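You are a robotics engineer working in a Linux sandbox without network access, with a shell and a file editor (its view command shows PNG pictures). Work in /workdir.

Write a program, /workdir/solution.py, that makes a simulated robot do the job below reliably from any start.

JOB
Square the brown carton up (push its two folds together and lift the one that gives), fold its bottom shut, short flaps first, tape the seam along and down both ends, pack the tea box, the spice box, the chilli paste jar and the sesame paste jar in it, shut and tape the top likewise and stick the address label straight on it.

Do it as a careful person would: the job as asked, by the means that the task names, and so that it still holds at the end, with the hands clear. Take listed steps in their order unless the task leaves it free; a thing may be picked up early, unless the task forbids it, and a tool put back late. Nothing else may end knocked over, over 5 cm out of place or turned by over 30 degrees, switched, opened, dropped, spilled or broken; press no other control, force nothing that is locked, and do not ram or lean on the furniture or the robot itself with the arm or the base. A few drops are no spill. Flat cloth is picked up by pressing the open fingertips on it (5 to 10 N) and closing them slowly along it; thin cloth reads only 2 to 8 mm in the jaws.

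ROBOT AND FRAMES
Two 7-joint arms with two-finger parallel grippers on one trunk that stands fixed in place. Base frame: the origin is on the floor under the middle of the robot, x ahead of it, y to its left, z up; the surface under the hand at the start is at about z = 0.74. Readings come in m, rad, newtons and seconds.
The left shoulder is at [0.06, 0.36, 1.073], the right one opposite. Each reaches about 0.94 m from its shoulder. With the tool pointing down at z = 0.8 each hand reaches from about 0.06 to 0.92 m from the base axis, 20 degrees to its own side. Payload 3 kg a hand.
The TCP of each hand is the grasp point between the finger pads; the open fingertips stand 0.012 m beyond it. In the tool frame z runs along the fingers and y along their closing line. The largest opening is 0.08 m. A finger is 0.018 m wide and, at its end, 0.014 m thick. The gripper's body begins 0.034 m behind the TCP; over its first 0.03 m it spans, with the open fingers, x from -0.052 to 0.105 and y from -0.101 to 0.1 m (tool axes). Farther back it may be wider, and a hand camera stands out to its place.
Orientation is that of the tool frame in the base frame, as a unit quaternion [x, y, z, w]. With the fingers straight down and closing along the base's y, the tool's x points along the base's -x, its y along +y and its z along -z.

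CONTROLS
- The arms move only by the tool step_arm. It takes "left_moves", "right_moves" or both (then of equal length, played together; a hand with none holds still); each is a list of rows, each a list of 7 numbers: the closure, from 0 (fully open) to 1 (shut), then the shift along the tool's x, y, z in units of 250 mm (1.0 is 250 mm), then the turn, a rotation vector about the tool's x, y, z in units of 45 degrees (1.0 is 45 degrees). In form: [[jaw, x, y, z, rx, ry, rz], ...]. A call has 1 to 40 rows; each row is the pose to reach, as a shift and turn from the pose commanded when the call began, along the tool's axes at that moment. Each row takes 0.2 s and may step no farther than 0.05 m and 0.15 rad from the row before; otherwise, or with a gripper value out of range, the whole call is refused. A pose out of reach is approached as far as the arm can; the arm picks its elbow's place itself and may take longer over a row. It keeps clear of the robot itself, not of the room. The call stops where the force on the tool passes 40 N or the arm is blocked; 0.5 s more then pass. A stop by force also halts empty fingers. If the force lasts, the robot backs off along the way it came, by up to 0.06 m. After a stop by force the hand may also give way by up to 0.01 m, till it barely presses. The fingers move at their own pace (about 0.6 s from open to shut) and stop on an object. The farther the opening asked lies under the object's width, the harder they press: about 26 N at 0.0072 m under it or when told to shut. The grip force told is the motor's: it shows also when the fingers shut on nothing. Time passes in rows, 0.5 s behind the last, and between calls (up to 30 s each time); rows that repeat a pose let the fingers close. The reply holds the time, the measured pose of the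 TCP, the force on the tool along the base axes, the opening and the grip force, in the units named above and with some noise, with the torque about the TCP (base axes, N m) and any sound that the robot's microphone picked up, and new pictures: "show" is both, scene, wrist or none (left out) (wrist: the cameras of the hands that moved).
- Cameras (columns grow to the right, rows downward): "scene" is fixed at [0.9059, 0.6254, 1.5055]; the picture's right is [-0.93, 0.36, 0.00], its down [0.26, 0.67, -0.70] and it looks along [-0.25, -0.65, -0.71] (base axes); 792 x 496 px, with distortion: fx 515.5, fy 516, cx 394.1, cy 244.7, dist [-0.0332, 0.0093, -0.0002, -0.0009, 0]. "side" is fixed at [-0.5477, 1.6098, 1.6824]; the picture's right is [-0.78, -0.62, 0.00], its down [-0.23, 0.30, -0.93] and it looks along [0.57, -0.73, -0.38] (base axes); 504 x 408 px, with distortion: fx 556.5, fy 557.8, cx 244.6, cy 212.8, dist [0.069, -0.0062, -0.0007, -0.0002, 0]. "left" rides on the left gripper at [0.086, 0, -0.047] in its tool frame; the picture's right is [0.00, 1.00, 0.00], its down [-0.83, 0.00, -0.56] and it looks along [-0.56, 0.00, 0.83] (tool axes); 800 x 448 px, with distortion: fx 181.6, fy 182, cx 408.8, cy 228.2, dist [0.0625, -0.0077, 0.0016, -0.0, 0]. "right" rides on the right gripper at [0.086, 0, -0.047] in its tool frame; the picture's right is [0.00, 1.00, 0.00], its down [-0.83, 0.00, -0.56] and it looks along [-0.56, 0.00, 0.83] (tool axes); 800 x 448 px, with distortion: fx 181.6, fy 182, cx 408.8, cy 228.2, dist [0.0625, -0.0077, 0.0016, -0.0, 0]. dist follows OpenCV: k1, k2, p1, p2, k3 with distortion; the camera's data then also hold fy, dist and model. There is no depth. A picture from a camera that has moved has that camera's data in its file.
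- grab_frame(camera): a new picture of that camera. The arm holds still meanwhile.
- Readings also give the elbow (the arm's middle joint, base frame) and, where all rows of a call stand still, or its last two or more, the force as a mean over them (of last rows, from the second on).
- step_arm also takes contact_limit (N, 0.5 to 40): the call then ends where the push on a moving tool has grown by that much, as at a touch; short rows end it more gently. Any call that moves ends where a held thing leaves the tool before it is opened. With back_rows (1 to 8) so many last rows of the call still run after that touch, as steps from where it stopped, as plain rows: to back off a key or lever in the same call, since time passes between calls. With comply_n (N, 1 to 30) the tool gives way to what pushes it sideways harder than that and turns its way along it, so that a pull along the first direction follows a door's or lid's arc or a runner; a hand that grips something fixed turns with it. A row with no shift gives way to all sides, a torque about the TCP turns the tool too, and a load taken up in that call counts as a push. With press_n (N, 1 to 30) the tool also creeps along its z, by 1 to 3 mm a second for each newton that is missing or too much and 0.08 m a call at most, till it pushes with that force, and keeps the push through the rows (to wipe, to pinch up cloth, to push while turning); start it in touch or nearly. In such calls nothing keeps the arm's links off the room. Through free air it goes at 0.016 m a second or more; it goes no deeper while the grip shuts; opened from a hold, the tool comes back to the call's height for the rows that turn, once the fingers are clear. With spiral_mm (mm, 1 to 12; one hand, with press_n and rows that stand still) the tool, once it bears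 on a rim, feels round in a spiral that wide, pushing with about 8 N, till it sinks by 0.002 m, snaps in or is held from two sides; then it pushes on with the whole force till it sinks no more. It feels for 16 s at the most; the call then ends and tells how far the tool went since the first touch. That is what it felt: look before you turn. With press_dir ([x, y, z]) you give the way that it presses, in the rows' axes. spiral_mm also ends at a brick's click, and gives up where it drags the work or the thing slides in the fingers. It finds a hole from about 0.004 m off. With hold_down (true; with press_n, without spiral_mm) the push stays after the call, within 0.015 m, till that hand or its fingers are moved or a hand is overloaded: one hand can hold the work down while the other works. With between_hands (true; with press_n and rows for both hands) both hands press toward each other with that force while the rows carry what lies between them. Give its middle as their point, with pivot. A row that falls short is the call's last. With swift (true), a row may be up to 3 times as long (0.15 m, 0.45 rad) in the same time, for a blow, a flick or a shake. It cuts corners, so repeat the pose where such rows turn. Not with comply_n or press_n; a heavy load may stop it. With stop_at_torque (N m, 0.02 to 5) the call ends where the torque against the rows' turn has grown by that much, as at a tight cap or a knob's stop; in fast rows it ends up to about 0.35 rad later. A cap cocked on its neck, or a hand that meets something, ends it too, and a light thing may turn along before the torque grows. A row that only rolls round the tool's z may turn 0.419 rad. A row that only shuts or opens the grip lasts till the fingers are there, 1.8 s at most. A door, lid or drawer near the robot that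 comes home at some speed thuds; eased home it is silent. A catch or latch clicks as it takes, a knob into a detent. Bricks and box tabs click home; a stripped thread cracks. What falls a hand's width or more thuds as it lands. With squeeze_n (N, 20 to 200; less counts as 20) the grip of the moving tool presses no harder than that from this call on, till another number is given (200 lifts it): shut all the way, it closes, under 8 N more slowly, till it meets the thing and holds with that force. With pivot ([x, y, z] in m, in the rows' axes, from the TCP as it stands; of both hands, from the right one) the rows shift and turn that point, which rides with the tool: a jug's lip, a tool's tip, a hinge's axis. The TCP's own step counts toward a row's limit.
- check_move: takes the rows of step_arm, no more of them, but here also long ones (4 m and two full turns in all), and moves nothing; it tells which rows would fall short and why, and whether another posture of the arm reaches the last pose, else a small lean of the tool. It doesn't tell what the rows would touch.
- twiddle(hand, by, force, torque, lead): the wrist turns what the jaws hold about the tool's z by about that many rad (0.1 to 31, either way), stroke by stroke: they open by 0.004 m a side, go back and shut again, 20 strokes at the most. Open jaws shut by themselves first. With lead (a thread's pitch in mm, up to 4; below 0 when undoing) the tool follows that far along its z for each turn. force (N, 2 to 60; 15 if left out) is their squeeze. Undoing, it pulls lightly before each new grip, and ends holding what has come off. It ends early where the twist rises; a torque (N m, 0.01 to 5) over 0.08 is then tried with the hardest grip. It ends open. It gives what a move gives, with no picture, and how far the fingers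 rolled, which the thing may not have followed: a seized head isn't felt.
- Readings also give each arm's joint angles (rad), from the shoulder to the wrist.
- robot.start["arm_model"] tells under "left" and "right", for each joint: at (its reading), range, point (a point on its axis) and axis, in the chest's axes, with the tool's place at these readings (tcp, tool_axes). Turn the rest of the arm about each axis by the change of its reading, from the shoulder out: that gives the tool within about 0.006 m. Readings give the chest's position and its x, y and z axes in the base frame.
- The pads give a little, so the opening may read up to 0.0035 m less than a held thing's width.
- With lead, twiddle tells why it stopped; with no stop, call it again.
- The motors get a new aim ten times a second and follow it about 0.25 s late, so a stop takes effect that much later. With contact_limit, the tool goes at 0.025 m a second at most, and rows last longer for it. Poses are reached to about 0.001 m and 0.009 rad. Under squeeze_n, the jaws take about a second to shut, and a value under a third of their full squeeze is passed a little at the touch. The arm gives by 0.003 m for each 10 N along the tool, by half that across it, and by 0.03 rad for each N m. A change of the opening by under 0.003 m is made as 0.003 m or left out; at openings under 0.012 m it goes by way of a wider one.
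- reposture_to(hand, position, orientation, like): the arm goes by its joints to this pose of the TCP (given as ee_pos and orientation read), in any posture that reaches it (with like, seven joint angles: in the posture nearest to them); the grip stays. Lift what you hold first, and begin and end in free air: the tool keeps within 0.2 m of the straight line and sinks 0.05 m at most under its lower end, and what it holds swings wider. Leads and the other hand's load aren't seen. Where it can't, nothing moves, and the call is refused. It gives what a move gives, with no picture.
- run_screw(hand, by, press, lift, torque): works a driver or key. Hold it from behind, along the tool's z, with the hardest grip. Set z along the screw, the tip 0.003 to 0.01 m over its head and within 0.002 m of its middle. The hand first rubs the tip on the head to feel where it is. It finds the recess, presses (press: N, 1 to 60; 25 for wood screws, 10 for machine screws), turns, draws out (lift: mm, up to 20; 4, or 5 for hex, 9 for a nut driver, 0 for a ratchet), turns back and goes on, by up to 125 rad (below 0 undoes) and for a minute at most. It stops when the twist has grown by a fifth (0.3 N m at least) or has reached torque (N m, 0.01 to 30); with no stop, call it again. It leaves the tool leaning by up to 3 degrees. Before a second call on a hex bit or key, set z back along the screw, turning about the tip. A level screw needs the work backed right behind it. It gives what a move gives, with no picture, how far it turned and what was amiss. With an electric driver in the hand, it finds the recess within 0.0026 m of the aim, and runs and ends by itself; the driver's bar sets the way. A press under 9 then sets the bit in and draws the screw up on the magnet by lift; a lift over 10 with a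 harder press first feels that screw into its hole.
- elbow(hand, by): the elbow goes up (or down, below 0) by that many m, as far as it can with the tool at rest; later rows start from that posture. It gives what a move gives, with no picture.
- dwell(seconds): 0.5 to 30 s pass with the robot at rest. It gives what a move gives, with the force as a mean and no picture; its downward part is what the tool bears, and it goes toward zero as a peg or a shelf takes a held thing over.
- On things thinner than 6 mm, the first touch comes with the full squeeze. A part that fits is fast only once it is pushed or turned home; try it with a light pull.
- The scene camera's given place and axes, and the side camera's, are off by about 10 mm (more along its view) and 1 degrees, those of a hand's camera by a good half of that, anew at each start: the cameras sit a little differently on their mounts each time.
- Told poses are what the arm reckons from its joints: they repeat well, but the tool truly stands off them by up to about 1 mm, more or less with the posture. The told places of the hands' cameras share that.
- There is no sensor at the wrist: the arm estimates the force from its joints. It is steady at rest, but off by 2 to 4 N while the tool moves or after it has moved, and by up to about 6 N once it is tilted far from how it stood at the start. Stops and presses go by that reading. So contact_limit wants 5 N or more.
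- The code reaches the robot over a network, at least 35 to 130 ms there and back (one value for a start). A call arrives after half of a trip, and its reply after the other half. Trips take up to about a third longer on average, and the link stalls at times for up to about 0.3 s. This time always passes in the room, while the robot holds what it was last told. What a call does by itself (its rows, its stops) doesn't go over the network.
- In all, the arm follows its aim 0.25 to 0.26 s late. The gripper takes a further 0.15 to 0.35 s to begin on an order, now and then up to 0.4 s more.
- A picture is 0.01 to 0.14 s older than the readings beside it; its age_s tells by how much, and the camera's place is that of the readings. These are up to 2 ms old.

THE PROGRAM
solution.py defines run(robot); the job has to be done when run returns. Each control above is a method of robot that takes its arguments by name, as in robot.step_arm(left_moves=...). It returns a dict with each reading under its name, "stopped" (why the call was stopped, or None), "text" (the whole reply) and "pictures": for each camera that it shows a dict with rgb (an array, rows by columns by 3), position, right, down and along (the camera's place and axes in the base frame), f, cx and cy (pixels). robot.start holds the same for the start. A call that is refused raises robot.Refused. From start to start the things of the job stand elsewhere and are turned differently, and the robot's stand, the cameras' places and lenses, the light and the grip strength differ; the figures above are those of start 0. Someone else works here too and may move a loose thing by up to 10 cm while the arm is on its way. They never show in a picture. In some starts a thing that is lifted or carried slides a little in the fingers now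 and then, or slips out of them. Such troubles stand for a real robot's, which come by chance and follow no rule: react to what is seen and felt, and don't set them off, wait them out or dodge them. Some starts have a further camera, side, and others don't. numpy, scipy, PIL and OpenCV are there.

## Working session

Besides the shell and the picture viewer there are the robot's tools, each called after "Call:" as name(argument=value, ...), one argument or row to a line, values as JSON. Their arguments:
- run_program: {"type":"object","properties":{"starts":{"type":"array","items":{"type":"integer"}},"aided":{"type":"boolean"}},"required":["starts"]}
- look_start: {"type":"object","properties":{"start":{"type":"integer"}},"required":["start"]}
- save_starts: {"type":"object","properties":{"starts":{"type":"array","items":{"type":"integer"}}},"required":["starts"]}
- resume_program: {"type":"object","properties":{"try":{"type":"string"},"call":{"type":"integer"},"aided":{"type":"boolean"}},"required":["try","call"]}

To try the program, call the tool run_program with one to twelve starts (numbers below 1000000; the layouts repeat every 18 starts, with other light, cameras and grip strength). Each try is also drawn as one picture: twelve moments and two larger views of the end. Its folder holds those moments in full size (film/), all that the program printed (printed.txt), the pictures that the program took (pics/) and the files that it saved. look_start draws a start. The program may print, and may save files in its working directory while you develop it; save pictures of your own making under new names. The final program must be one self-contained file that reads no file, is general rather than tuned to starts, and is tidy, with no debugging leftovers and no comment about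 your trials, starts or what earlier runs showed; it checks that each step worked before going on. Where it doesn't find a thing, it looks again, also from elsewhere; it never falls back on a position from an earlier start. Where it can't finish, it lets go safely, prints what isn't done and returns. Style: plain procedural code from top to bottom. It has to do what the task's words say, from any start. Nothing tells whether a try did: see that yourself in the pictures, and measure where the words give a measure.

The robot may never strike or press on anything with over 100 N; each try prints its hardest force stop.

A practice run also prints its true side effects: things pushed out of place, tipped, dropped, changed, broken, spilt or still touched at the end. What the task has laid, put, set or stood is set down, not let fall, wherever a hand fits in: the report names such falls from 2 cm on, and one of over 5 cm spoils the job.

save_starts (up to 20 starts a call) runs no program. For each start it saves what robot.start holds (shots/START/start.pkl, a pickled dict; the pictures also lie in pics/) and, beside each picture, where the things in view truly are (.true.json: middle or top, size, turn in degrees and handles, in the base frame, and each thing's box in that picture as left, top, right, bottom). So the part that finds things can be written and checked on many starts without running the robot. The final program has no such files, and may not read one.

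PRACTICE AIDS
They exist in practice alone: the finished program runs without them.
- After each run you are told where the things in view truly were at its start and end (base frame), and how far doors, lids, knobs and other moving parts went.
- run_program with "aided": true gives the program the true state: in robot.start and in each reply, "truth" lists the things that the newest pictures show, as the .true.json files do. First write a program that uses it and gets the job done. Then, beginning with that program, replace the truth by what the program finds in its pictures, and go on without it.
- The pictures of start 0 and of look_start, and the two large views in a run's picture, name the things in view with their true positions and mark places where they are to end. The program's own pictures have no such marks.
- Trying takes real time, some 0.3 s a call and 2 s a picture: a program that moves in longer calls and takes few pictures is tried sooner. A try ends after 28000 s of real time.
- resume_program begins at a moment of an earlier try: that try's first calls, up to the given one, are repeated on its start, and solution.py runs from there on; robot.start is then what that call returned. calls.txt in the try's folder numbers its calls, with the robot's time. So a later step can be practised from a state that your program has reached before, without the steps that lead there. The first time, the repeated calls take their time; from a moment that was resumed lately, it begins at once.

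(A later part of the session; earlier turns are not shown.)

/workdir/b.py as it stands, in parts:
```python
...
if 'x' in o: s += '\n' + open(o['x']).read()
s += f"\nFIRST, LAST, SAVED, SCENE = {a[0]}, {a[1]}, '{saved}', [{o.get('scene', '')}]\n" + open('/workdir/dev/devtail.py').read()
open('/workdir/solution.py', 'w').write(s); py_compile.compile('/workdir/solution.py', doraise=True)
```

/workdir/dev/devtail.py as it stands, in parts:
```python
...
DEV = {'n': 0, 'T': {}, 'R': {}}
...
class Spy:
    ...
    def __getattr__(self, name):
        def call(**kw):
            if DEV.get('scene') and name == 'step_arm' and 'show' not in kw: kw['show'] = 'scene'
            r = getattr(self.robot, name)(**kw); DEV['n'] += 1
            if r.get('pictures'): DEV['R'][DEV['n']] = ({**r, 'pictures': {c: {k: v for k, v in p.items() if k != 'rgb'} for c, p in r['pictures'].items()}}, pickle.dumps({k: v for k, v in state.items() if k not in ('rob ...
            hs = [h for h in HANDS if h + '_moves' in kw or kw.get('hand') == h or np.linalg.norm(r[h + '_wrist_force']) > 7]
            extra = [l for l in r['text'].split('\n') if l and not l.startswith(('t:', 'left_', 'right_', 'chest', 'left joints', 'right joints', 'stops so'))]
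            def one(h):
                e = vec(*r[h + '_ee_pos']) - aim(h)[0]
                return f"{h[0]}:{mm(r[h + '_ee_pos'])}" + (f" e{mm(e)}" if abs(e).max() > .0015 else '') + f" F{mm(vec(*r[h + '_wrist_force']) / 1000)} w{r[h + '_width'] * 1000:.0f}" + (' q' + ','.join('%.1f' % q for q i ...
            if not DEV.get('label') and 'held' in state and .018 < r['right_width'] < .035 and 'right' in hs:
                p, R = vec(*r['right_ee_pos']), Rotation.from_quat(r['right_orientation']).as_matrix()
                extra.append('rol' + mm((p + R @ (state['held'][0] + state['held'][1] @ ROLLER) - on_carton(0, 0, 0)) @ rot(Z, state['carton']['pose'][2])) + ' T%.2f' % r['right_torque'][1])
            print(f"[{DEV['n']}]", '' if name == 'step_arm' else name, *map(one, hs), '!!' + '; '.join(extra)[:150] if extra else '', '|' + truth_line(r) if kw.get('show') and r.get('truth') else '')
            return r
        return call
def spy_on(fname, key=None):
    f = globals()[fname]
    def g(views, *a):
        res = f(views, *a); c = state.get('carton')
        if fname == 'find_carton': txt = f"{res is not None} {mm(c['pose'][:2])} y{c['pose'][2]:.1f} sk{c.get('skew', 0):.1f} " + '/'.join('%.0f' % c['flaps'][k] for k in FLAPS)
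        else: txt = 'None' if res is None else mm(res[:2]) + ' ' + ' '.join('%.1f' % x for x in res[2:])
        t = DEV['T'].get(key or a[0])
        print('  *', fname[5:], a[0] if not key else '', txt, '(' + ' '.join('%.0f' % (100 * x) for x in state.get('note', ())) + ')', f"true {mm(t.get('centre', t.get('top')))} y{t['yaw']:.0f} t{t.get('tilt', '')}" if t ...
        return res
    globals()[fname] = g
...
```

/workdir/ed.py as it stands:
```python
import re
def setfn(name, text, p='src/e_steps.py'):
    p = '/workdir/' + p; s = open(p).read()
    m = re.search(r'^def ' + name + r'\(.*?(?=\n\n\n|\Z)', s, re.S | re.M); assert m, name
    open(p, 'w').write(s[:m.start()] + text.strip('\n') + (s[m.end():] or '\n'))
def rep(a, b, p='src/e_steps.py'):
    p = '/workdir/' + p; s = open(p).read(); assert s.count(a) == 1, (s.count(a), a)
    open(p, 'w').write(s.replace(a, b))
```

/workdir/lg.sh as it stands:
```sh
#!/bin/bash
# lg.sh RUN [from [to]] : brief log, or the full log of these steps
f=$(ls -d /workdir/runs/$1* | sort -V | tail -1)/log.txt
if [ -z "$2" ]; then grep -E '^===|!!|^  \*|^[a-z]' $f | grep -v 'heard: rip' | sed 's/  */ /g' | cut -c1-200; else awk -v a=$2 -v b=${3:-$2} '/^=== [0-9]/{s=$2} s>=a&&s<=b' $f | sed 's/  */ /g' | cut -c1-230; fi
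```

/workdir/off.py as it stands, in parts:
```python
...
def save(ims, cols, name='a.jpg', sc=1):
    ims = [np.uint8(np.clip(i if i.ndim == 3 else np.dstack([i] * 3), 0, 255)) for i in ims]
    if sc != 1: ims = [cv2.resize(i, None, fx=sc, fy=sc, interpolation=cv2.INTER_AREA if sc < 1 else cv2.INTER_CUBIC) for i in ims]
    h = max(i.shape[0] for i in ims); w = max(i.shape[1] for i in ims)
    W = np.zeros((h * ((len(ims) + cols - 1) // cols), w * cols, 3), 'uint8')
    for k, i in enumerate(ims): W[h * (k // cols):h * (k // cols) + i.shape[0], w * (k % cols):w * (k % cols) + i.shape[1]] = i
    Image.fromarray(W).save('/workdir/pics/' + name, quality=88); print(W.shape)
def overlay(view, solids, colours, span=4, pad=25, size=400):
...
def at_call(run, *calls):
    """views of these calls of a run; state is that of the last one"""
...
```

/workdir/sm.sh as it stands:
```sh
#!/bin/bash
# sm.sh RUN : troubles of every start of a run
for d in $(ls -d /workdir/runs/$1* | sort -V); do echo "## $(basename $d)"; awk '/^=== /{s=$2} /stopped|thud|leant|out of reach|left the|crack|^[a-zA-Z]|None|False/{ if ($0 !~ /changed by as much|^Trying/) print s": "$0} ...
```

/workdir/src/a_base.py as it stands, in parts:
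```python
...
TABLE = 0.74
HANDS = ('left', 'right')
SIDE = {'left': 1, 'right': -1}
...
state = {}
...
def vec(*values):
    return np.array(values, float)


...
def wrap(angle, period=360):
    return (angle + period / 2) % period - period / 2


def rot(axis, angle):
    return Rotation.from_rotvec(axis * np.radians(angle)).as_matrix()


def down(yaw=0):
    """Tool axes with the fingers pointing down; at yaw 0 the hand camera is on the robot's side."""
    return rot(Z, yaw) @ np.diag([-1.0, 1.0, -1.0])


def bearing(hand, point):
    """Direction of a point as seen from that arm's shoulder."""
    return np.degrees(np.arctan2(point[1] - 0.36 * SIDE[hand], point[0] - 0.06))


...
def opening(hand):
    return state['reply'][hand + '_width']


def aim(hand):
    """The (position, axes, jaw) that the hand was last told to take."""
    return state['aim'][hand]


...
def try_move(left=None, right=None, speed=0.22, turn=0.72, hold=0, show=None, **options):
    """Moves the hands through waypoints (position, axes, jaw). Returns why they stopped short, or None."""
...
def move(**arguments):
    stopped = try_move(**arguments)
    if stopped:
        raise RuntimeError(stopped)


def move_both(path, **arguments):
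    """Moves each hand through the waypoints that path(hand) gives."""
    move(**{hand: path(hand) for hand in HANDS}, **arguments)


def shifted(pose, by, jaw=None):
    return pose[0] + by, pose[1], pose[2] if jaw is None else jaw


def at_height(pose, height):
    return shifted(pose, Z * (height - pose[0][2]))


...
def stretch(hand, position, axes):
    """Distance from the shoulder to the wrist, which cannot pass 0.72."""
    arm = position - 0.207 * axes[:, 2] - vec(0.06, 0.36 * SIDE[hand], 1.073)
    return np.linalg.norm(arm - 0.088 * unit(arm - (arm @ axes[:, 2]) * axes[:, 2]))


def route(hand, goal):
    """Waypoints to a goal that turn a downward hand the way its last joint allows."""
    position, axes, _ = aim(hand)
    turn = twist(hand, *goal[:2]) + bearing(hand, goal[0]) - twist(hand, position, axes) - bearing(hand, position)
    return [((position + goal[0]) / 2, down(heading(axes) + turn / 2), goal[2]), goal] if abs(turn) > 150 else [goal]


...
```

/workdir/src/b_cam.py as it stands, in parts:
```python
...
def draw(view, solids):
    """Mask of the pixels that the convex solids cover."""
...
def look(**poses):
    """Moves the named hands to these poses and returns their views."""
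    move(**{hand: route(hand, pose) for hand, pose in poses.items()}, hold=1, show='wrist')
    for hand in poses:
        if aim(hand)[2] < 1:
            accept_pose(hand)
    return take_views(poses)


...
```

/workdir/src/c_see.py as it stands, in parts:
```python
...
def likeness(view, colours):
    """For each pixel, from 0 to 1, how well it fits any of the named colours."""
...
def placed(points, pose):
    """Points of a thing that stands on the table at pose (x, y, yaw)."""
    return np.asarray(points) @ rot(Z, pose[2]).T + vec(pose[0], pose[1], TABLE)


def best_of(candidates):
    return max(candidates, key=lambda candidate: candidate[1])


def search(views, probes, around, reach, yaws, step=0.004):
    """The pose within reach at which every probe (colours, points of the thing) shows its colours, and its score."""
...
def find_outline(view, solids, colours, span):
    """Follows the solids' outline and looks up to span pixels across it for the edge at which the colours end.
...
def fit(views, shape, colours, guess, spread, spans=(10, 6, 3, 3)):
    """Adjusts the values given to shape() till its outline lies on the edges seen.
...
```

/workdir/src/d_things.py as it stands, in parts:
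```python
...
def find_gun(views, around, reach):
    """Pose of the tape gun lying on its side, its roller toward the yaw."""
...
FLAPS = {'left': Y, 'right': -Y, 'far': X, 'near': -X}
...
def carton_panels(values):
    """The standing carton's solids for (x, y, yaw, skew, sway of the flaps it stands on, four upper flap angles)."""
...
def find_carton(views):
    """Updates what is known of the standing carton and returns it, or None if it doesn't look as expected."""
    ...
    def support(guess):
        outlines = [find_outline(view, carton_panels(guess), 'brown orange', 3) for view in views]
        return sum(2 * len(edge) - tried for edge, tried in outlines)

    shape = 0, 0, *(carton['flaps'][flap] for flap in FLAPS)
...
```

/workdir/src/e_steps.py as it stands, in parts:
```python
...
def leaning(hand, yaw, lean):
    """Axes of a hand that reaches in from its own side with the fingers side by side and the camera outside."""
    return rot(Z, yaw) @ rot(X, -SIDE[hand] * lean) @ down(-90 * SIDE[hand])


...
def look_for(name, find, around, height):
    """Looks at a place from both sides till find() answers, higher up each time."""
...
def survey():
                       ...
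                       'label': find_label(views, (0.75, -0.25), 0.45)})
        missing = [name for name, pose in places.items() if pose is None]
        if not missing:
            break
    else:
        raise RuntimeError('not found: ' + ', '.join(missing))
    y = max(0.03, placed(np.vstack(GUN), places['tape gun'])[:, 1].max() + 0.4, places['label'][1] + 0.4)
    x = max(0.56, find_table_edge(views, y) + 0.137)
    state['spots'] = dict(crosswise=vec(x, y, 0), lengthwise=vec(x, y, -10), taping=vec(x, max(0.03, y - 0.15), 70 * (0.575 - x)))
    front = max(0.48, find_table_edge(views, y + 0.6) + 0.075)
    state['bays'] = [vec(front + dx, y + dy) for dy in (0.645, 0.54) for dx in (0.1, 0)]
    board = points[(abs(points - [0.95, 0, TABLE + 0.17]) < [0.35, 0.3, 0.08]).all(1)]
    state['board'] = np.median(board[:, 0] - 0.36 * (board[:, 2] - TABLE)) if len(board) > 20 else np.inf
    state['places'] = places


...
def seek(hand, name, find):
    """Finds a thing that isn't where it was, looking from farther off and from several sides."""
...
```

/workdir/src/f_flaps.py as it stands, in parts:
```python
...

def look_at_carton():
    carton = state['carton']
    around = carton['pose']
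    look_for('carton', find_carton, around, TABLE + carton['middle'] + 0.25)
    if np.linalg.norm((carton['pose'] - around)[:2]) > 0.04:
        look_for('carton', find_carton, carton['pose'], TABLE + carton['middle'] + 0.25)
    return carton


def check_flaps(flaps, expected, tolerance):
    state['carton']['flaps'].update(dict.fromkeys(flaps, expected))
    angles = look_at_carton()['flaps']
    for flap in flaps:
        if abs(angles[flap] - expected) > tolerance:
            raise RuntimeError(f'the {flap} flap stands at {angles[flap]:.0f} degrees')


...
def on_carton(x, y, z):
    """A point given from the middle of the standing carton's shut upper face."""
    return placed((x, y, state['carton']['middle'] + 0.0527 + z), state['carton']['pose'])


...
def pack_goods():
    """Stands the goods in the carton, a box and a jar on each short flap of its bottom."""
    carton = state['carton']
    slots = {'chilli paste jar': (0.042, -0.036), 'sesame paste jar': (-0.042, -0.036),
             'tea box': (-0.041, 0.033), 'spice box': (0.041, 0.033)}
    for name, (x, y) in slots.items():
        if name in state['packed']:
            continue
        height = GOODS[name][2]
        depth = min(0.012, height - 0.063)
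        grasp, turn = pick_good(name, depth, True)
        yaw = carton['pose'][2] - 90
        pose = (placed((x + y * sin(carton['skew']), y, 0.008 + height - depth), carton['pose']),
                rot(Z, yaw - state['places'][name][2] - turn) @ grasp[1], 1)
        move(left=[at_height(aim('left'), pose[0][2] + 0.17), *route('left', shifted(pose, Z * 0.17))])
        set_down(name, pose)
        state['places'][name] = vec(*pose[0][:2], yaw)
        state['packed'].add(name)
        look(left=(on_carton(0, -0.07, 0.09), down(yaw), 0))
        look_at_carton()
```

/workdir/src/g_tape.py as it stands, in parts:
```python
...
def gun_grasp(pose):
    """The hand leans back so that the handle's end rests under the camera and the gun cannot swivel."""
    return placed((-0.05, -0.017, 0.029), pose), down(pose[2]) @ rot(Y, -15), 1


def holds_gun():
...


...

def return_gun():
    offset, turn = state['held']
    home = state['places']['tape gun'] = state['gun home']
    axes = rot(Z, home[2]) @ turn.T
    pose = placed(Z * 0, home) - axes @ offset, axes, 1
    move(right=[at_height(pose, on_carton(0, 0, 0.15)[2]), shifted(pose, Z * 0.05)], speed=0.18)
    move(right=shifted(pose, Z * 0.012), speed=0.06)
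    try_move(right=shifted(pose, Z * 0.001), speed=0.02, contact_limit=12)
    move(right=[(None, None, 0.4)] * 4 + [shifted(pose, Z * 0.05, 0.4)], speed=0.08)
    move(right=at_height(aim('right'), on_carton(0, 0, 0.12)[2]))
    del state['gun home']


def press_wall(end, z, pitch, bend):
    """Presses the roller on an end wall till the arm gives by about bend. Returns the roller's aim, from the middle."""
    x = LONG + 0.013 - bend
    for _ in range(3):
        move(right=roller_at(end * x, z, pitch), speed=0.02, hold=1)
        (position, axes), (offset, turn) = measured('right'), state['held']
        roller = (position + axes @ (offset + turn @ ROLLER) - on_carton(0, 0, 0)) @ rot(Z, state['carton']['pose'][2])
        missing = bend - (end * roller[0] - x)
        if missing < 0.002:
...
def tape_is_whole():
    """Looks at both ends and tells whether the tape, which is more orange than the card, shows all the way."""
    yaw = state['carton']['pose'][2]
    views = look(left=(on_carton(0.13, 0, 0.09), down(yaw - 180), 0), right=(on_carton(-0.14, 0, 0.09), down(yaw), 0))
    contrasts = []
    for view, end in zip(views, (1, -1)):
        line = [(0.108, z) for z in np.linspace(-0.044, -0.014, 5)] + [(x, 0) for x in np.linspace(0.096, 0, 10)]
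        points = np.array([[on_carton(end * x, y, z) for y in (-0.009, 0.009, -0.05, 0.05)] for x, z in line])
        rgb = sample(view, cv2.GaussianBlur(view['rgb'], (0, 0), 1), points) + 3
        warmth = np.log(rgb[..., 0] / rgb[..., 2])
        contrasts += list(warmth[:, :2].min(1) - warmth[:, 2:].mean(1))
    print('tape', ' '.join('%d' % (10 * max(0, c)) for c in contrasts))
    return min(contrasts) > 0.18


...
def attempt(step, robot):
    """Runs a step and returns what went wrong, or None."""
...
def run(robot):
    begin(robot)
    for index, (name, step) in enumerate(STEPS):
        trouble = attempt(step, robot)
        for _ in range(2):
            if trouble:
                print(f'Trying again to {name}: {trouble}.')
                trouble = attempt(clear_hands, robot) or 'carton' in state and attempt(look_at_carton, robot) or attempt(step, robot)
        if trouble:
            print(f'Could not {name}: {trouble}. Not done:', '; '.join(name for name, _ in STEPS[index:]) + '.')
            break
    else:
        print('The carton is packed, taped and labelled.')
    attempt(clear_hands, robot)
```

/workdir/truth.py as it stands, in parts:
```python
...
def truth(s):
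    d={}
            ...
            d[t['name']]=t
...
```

View /workdir/runs/048_start29/film.png

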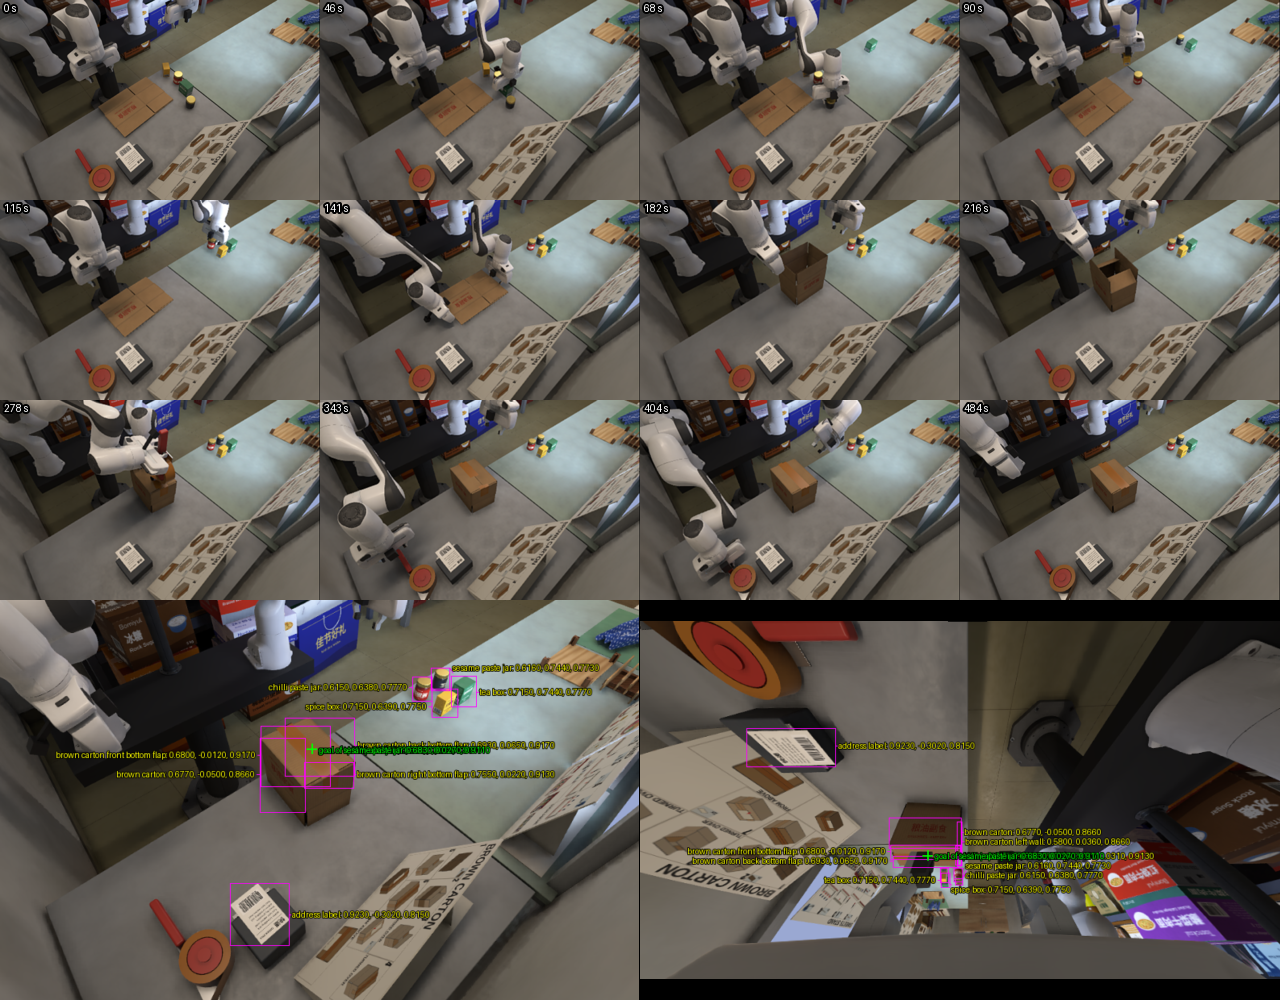

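View /workdir/runs/048_start18/film.png

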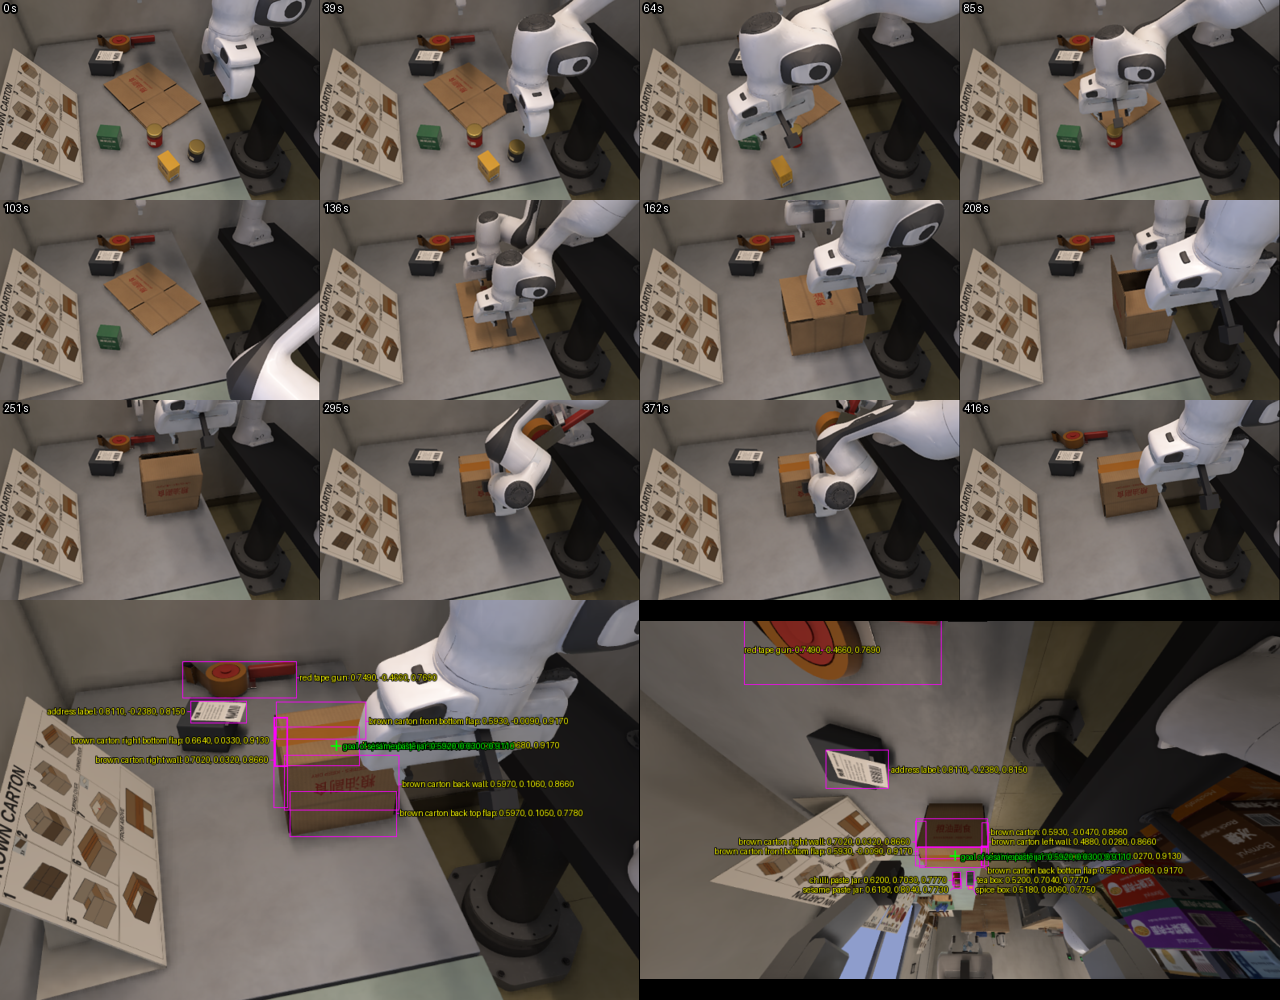

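```bash
cd /workdir && ./lg.sh 048_start18 8 | cut -c1-250 | tail -14; grep -h "finger_force\|left the" runs/048_start18/calls.txt | head -3; tail -45 runs/048_start18/calls.txt | head -8 | cut -c1-200; cat truth.py | head -20; python3 - <<'E'
import sys; sys.path.insert(0,'/workdir')
from truth import truth
for s in range(18):
    T=truth(s); print(s, *[f"{k.split()[-1]} {T[k]['centre'][:2]} {T[k]['yaw']:.0f}" for k in ('brown carton','red tape gun','address label') if k in T])
E
```

```text
[150] reposture_to l:550,360,1100 e-41,168,40 F0,-1,-0 w69 
[151] reposture_to r:550,-360,1100 e-119,65,39 F-1,1,0 w16 
[152] l:572,180,1116 F-1,0,-1 w80 r:572,-120,1116 F1,1,1 w80 |C593,-47,866 y1 t90 I592,30,911 w88 b:90/90/90/90 t:1/2/./.
 * carton True 594,31 y0.6 sk2.6 81/80/84/83 (94 -1) true 592,30,911 y1 t 88 b:90/90/90/90 t:1/2/./.
=== 8 tape the bottom t=400.6
[153] r:644,-425,908 e1,1,-2 F-0,1,1 w80 |C593,-47,866 y1 t90 I592,30,911 w88 b:90/90/90/90 t:./././.
 * gun 748,-465 -1.7 (90 89) true 749,-466,769 y-2 t0 
[154] r:658,-448,910 e-15,32,-0 F-2,3,1 w80 !!stopped in row 3 (right hand): the force on the tool passed its limit at 71 N (the readings are from after the stop); the commanded pose is now the me |C593,-47,866 y1 t90 I592,30,911 
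failed move:129 < look:261 < pick_gun:1142 < tape_seam:1263 RuntimeError: stopped in row 3 (right hand): the force on the tool passed its limit at 71 N (the rea
Could not tape the bottom: stopped in row 3 (right hand): the force on the tool passed its limit at 71 N (the readings are from after the stop); the commanded pose is now the measured one. Not done: tape the bottom; turn the carto
[155] l:572,179,1060 F1,-1,-0 w80 
[156] r:658,-448,1061 F2,5,0 w80 
[157] reposture_to l:550,360,1100 e-22,181,40 F1,-1,0 w80 
[158] reposture_to r:550,-360,1100 e-108,89,40 F1,2,2 w80 
114 302.8 s step_arm
115 305.0 s step_arm
116 306.6 s step_arm
117 311.0 s step_arm
118 313.5 s step_arm
119 316.7 s step_arm
120 320.6 s reposture_to
121 323.6 s reposture_to
import json,glob,pickle
def truth(s):
    d={}
    for f in glob.glob(f'shots/{s}/pics/*.true.json'):
        for t in json.load(open(f))['things']:
            d[t['name']]=t
    return d
0 carton [0.626, 0.048] -62 label [0.811, -0.238] -106
1 carton [0.618, -0.026] -105 gun [0.59, -0.48] 15 label [0.855, -0.383] -80
2 carton [0.684, -0.035] -100 gun [0.691, -0.414] 21 label [0.946, -0.314] -88
3 carton [0.545, -0.105] -90 gun [0.579, -0.548] 5 label [0.75, -0.41] -90
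4 carton [0.642, 0.007] -78 label [0.929, -0.334] -91
5 carton [0.595, -0.055] -90 label [0.8, -0.36] -90
6 carton [0.577, 0.01] -83 gun [0.612, -0.458] 3 label [0.771, -0.308] -88
7 carton [0.52, 0.027] -2 gun [0.616, -0.419] 7 label [0.714, -0.24] -102
8 carton [0.624, -0.103] -83 gun [0.678, -0.526] -5 label [0.892, -0.435] -74
9 carton [0.627, 0.03] -71 gun [0.709, -0.31] 17 label [0.916, -0.255] -91
10 carton [0.534, 0.059] -58 gun [0.603, -0.403] 22 label [0.882, -0.262] -89
11 carton [0.666, -0.014] -87 label [0.923, -0.302] -88
12 carton [0.464, -0.088] -70 gun [0.552, -0.502] 18 label [0.799, -0.436] -84
13 carton [0.632, -0.179] -65 gun [0.731, -0.587] 5 label [0.888, -0.432] -86
14 carton [0.658, -0.034] -74 gun [0.697, -0.439] 5 label [0.926, -0.34] -88
15 carton [0.626, -0.036] -112 label [0.8, -0.31] -90
16 carton [0.588, -0.112] -84 gun [0.633, -0.437] 22 label [0.878, -0.414] -122
17 carton [0.711, 0.014] -113 label [0.9, -0.26] -90
```

```bash
cd /workdir && cat > cartons.py <<'E'
exec(open('/workdir/off.py').read())
import re
def looks(run):
    d = sorted(glob.glob(f'/workdir/runs/{run}*'))[-1]; out = []; step = None; n = None
    for l in open(d + '/log.txt'):
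        if l.startswith('==='): step = int(l.split()[1])
        m = re.match(r'\[(\d+)\]  ?l:.* r:.*\|', l)
        if m: n = int(m[1])
        if l.startswith('  * carton'): out.append((step, n, l.strip()))
    return out
E
python3 - <<'E'
from ed import *
rep('''        outlines = [find_outline(view, carton_panels(guess), 'brown orange', 3) for view in views]
        return sum(2 * len(edge) - tried for edge, tried in outlines)
''','''        panels = carton_panels(guess)
        return sum(len(find_outline(view, panels, 'brown orange', 3)[0])
                   - (1 - likeness(view, 'brown orange')[draw(view, panels) & view['clear']]).sum() / 40 for view in views)
''','src/d_things.py')
E
cat > t1.py <<'E'
exec(open('/workdir/cartons.py').read())
for run in sys.argv[1:]:
    print(run)
    for step, n, line in looks(run):
        views = at_call(run, n); prior = dict(state['carton']['flaps']); p0 = state['carton']['pose'].copy(); t = time.time()
        r = find_carton(views); c = state['carton']
        print(f"{step}:{n} {state['note'][0]*100:.0f}" + ('' if r else ' NONE') + ''.join(f" {k}{prior[k]:.0f}>{c['flaps'][k]:.0f}" for k in FLAPS if abs(prior[k] - c['flaps'][k]) > 12) + (f" yaw{c['pose'][2]-p0[2]:.0f}" if abs(c['pose'][2]-p0[2]) > 6 else ''), end=' | ')
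    print()
E
(python3 t1.py 048_start18 048_start19 048_start27 > o1.txt & python3 t1.py 048_start22 048_start23 048_start29 > o2.txt; wait; cat o1.txt o2.txt)
cat > t2.py <<'E'
exec(open('/workdir/cartons.py').read())
ims=[]
for run,n in (('048_start27',74),('048_start22',None),('048_start23',None)):
    n = n or looks(run)[-1][1]
    views = at_call(run, n); find_carton(views); c=state['carton']
    ims += [overlay(v, carton_panels((*c['pose'], c['skew'], state['note'][1]*100, *(c['flaps'][k] for k in FLAPS))), 'brown orange', 3, size=420) for v in views]
save(ims,3)
E
python3 t2.py
```

```text
048_start18
4:73 95 | 5:78 82 | 6:84 96 | 7:92 89 | 8:122 94 left48>81 right59>80 | 8:152 94 | 
048_start19
4:69 96 | 5:74 87 | 6:80 99 | 7:88 89 | 8:117 95 | 8:121 96 | 9:131 96 | 10:137 92 | 11:142 86 | 12:148 97 | 13:153 93 | 14:168 94 | 14:185 94 | 
048_start27
4:69 74 near0>69 | 5:74 78 left62>74 near60>93 | 6:80 73 far59>-1 | 6:86 73 | 
048_start22
4:69 98 | 5:74 82 | 6:80 99 near64>52 | 7:88 90 | 8:118 93 | 8:121 93 | 9:132 97 | 10:138 96 | 11:143 89 | 12:149 96 | 13:154 94 | 14:170 94 | 14:186 95 | 
048_start23
4:69 97 | 5:74 86 | 6:80 98 | 7:88 83 | 8:120 96 | 8:124 96 | 9:134 96 | 10:140 93 | 11:145 86 | 12:151 97 | 13:156 94 | 14:172 94 | 14:188 95 | 
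048_start29
4:69 85 near0>28 | 5:74 78 right62>-1 near0>93 | 6:80 97 | 7:88 87 | 8:116 93 | 8:123 93 | 8:151 94 | 8:158 94 | 
(840, 1260, 3)
```

View /workdir/pics/a.jpg

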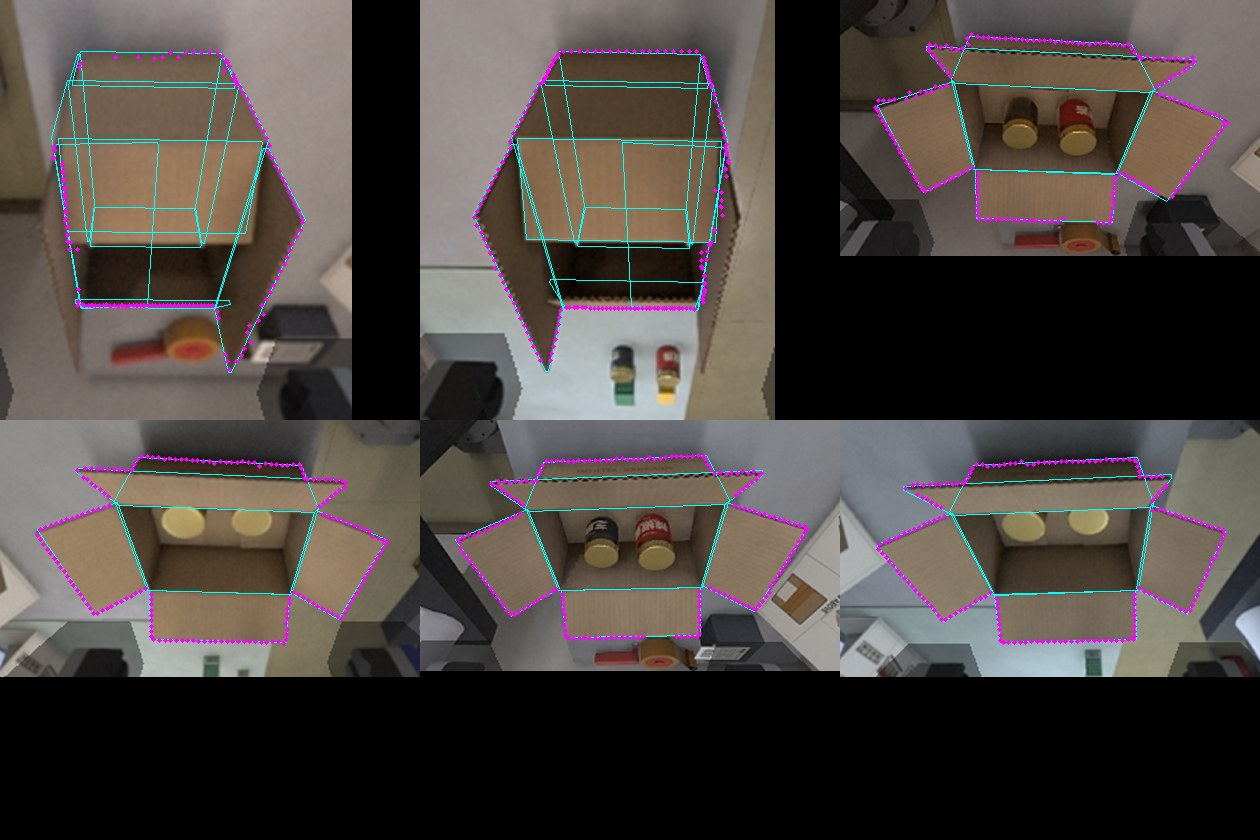

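```bash
cd /workdir && python3 - <<'E'
from ed import *
setfn('find_carton', '''
def find_carton(views, moved):
    """Updates what is known of the standing carton and returns it, or None if it doesn't look as expected.

    The flaps named in moved are looked for at any angle, the others near where they were.
    """
    carton = state['carton']
    spread = 0.02, 0.02, 8, 3, 3, *(15 if flap in moved else 3 for flap in FLAPS)

    def refined(guess):
        return fit(views, carton_panels, 'brown orange', guess, spread, (12, 8, 5, 3, 3))

    def support(guess):
        panels = carton_panels(guess)
        return sum(len(find_outline(view, panels, 'brown orange', 3)[0])
                   - (1 - likeness(view, 'brown orange')[draw(view, panels) & view['clear']]).sum() / 40 for view in views)

    shape = 0, 0, *(carton['flaps'][flap] for flap in FLAPS)
    values, share = refined((*carton['pose'], *shape))
    if share < 0.8:
        corners = np.vstack([0.85 * solid + 0.15 * solid.mean(0) for solid in carton_panels((0, 0, 0, *shape))])
        corners[:, 2] = (corners[:, 2] - TABLE).round(2)
        pose, _ = search(views, [('brown orange', corners)], carton['pose'], 0.18, carton['pose'][2] + np.arange(-75, 76, 5))
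        other, other_share = refined((*pose, *shape))
        if other_share > share + 0.1:
            values, share = other, other_share
    for index in (5 + list(FLAPS).index(flap) for flap in moved):
        trials = [np.where(np.arange(9) == index, angle, values) for angle in range(-60, 85, 8)]
        trial, points = best_of([(trial, support(trial)) for trial in trials])
        if points > support(values) + 20:
            values, share = refined(trial)
    state['note'] = (share, values[4] / 100)
    if share < 0.6:
        return None
    carton.update(pose=values[:3], skew=values[3], flaps=dict(zip(FLAPS, values[5:])))
    return carton
''', 'src/d_things.py')
E
cat > t1.py <<'E'
exec(open('/workdir/cartons.py').read())
for run in sys.argv[1:]:
    print(run)
    for step, n, line in looks(run):
        if step>7 and step!=11: continue
        views = at_call(run, n); 
        if step in (4,5): state['carton']['flaps'].update(near=0, far=0)
        prior = dict(state['carton']['flaps']); p0 = state['carton']['pose'].copy(); t = time.time()
        r = find_carton(views, HANDS if step in (5,7,8,11,13) else ()); c = state['carton']
        print(f"{step}:{n} {state['note'][0]*100:.0f}" + ('' if r else ' NONE') + ''.join(f" {k}{prior[k]:.0f}>{c['flaps'][k]:.0f}" for k in FLAPS if abs(prior[k] - c['flaps'][k]) > 5) + (f" yaw{c['pose'][2]-p0[2]:.0f}" if abs(c['pose'][2]-p0[2]) > 6 else ''), end=' | ')
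    print()
E
(python3 t1.py 048_start18 048_start19 048_start27 > o1.txt & python3 t1.py 048_start22 048_start23 048_start29 > o2.txt; wait; cat o1.txt o2.txt)
```

```text
048_start18
4:73 95 | 5:78 82 | 6:84 96 | 7:92 88 right50>59 | 
048_start19
4:69 96 | 5:74 87 | 6:80 99 | 7:88 89 right50>58 near85>80 | 11:142 87 | 
048_start27
4:69 74 | 5:74 78 | 6:80 76 | 6:86 73 | 
048_start22
4:69 98 | 5:74 82 | 6:80 98 | 7:88 87 | 11:143 89 | 
048_start23
4:69 97 | 5:74 86 | 6:80 98 | 7:88 82 right50>59 far85>79 near85>80 | 11:145 86 | 
048_start29
4:69 95 | 5:74 91 | 6:80 97 | 7:88 87 right50>55 far85>79 | 
```

```bash
cd /workdir && python3 - <<'E'
from ed import *
F='src/f_flaps.py'; G='src/g_tape.py'
setfn('look_at_carton', '''
def look_at_carton(moved=()):
    carton = state['carton']
    for _ in range(2):
        around = carton['pose']
        look_for('carton', lambda views: find_carton(views, moved), around, TABLE + carton['middle'] + 0.25)
        if np.linalg.norm((carton['pose'] - around)[:2]) < 0.04:
            break
    return carton
''', F)
rep("angles = look_at_carton()['flaps']", "angles = look_at_carton(flaps)['flaps']", F)
rep("        look(left=(on_carton(0, -0.07, 0.09), down(yaw), 0))\n", "", F)
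rep("attempt(look_at_carton, robot)", "attempt(lambda: look_at_carton(HANDS), robot)", G)
rep('''def route(hand, goal):''', '''def within_reach(hand, pose):
    """The pose, drawn in toward the shoulder as far as the arm needs."""
    for _ in range(30):
        if stretch(hand, *pose[:2]) > 0.7:
            pose = shifted(pose, rot(Z, bearing(hand, pose[0])) @ X * -0.01)
    return pose


def route(hand, goal):''', 'src/a_base.py')
rep("route(hand, pose) for hand, pose in poses.items()}, hold=1", "route(hand, within_reach(hand, pose)) for hand, pose in poses.items()}, hold=1", 'src/b_cam.py')
rep('''    state['spots'] = dict(crosswise=vec(x, y, 0), lengthwise=vec(x, y, -10), taping=vec(x, max(0.03, y - 0.15), 70 * (0.575 - x)))
''', '''    nearer = np.clip(0.6, x - 0.04, x)
    state['spots'] = dict(crosswise=vec(x, y, 0), lengthwise=vec(x, y, -10),
                          taping=vec(nearer, max(0.03, y - 0.15), 70 * (0.575 - nearer)))
''')
setfn('pick_gun', '''
def look_at_gun():
    """Finds the gun from right above. The hand goes there slowly, as the gun may lie by a wall."""
    for _ in range(4):
        around = state['places']['tape gun']
        above = within_reach('right', (placed((-0.075, -0.017, 0.17), around), down(around[2]), 0))
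        move(right=route('right', shifted(above, Y * 0.03)))
        move(right=above, speed=0.05)
        pose = find_gun(look(right=above), around, 0.13)
        if pose is None:
            seek('right', 'tape gun', lambda views, place: find_gun(views, place, 0.3))
            continue
        state['places']['tape gun'] = pose
        if np.linalg.norm((pose - around)[:2]) < 0.03:
            return pose
    raise RuntimeError('the tape gun is not to be seen')


def pick_gun():
    """Takes the gun by its handle. Its place and axes in the hand are kept as state['held']."""
    position, axes, _ = gun_grasp((0, 0, 0))
    state['held'] = axes.T @ (Z * TABLE - position), axes.T
    for _ in range(4):
        pose = look_at_gun()
        grasp = gun_grasp(pose)
        move(right=shifted(grasp, Z * 0.05, 0.4))
        if not try_move(right=shifted(grasp, 0, 0.4), speed=0.05):
            try_move(right=grasp, hold=4, squeeze_n=200)
            if abs(opening('right') - 0.022) < 0.005:
                state.setdefault('gun home', pose)
                if not try_move(right=shifted(grasp, Z * 0.15), speed=0.08) and holds_gun():
                    return
        move(right=[(None, None, 0.3)] * 4 + [shifted(grasp, Z * 0.15, 0.3)])
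    raise RuntimeError('the tape gun could not be taken')
''', G)
setfn('return_gun', '''
def return_gun():
    """Lays the gun back where it was taken, and takes it up anew if it ends elsewhere."""
    home = state['gun home']
    for _ in range(3):
        offset, turn = state['held']
        axes = rot(Z, home[2]) @ turn.T
        pose = placed(Z * 0, home) - axes @ offset, axes, 1
        if not (try_move(right=[shifted(pose, vec(0, 0.03, 0.16)), shifted(pose, Z * 0.1), shifted(pose, Z * 0.05)])
                or try_move(right=shifted(pose, Z * 0.012), speed=0.06)):
            try_move(right=shifted(pose, Z * 0.001), speed=0.02, contact_limit=12)
        state['places']['tape gun'] = home + (aim('right')[0] - pose[0]) * [1, 1, 0]
        move(right=[(None, None, 0.4)] * 4 + [shifted(aim('right'), Z * 0.05, 0.4)], speed=0.08)
        miss = look_at_gun() - home
        if np.linalg.norm(miss[:2]) < 0.03 and abs(wrap(miss[2])) < 15:
            move(right=at_height(aim('right'), on_carton(0, 0, 0.12)[2]))
            del state['gun home']
            return
        pick_gun()
    raise RuntimeError('the tape gun could not be laid back')
''', G)
rep('''    views = look(left=(on_carton(0.13, 0, 0.09), down(yaw - 180), 0), right=(on_carton(-0.14, 0, 0.09), down(yaw), 0))
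    contrasts = []
    for view, end in zip(views, (1, -1)):
''', '''    contrasts = []
    for hand, end, axes in (('left', 1, rot(Y, -15) @ down(-180)), ('right', -1, down())):
        move_both(lambda each: (on_carton(-0.02, 0.24 * SIDE[each], 0.13), leaning(each, 0, 12), 0))
        view, = look(**{hand: (on_carton(0.14 * end, 0, 0.09), rot(Z, yaw) @ axes, 0)})
''', G)
rep("""def spy_on(""", """real_interpolate = interpolate
def interpolate(*a):
    rows = real_interpolate(*a)
    DEV['s'] = ' '.join(f"S{h[0]}{1000 * s:.0f}" for h in rows if (s := max(stretch(h, *r[:2]) for r in rows[h])) > .703)
    return rows
def spy_on(""", 'dev/devtail.py')
rep("*map(one, hs), ", "*map(one, hs), DEV.pop('s', ''), ", 'dev/devtail.py')
E
sed -i 's/|None|False\//|None|False| S[lr]7\//' sm.sh; python3 b.py 0 19
```

```text
(no output)
```

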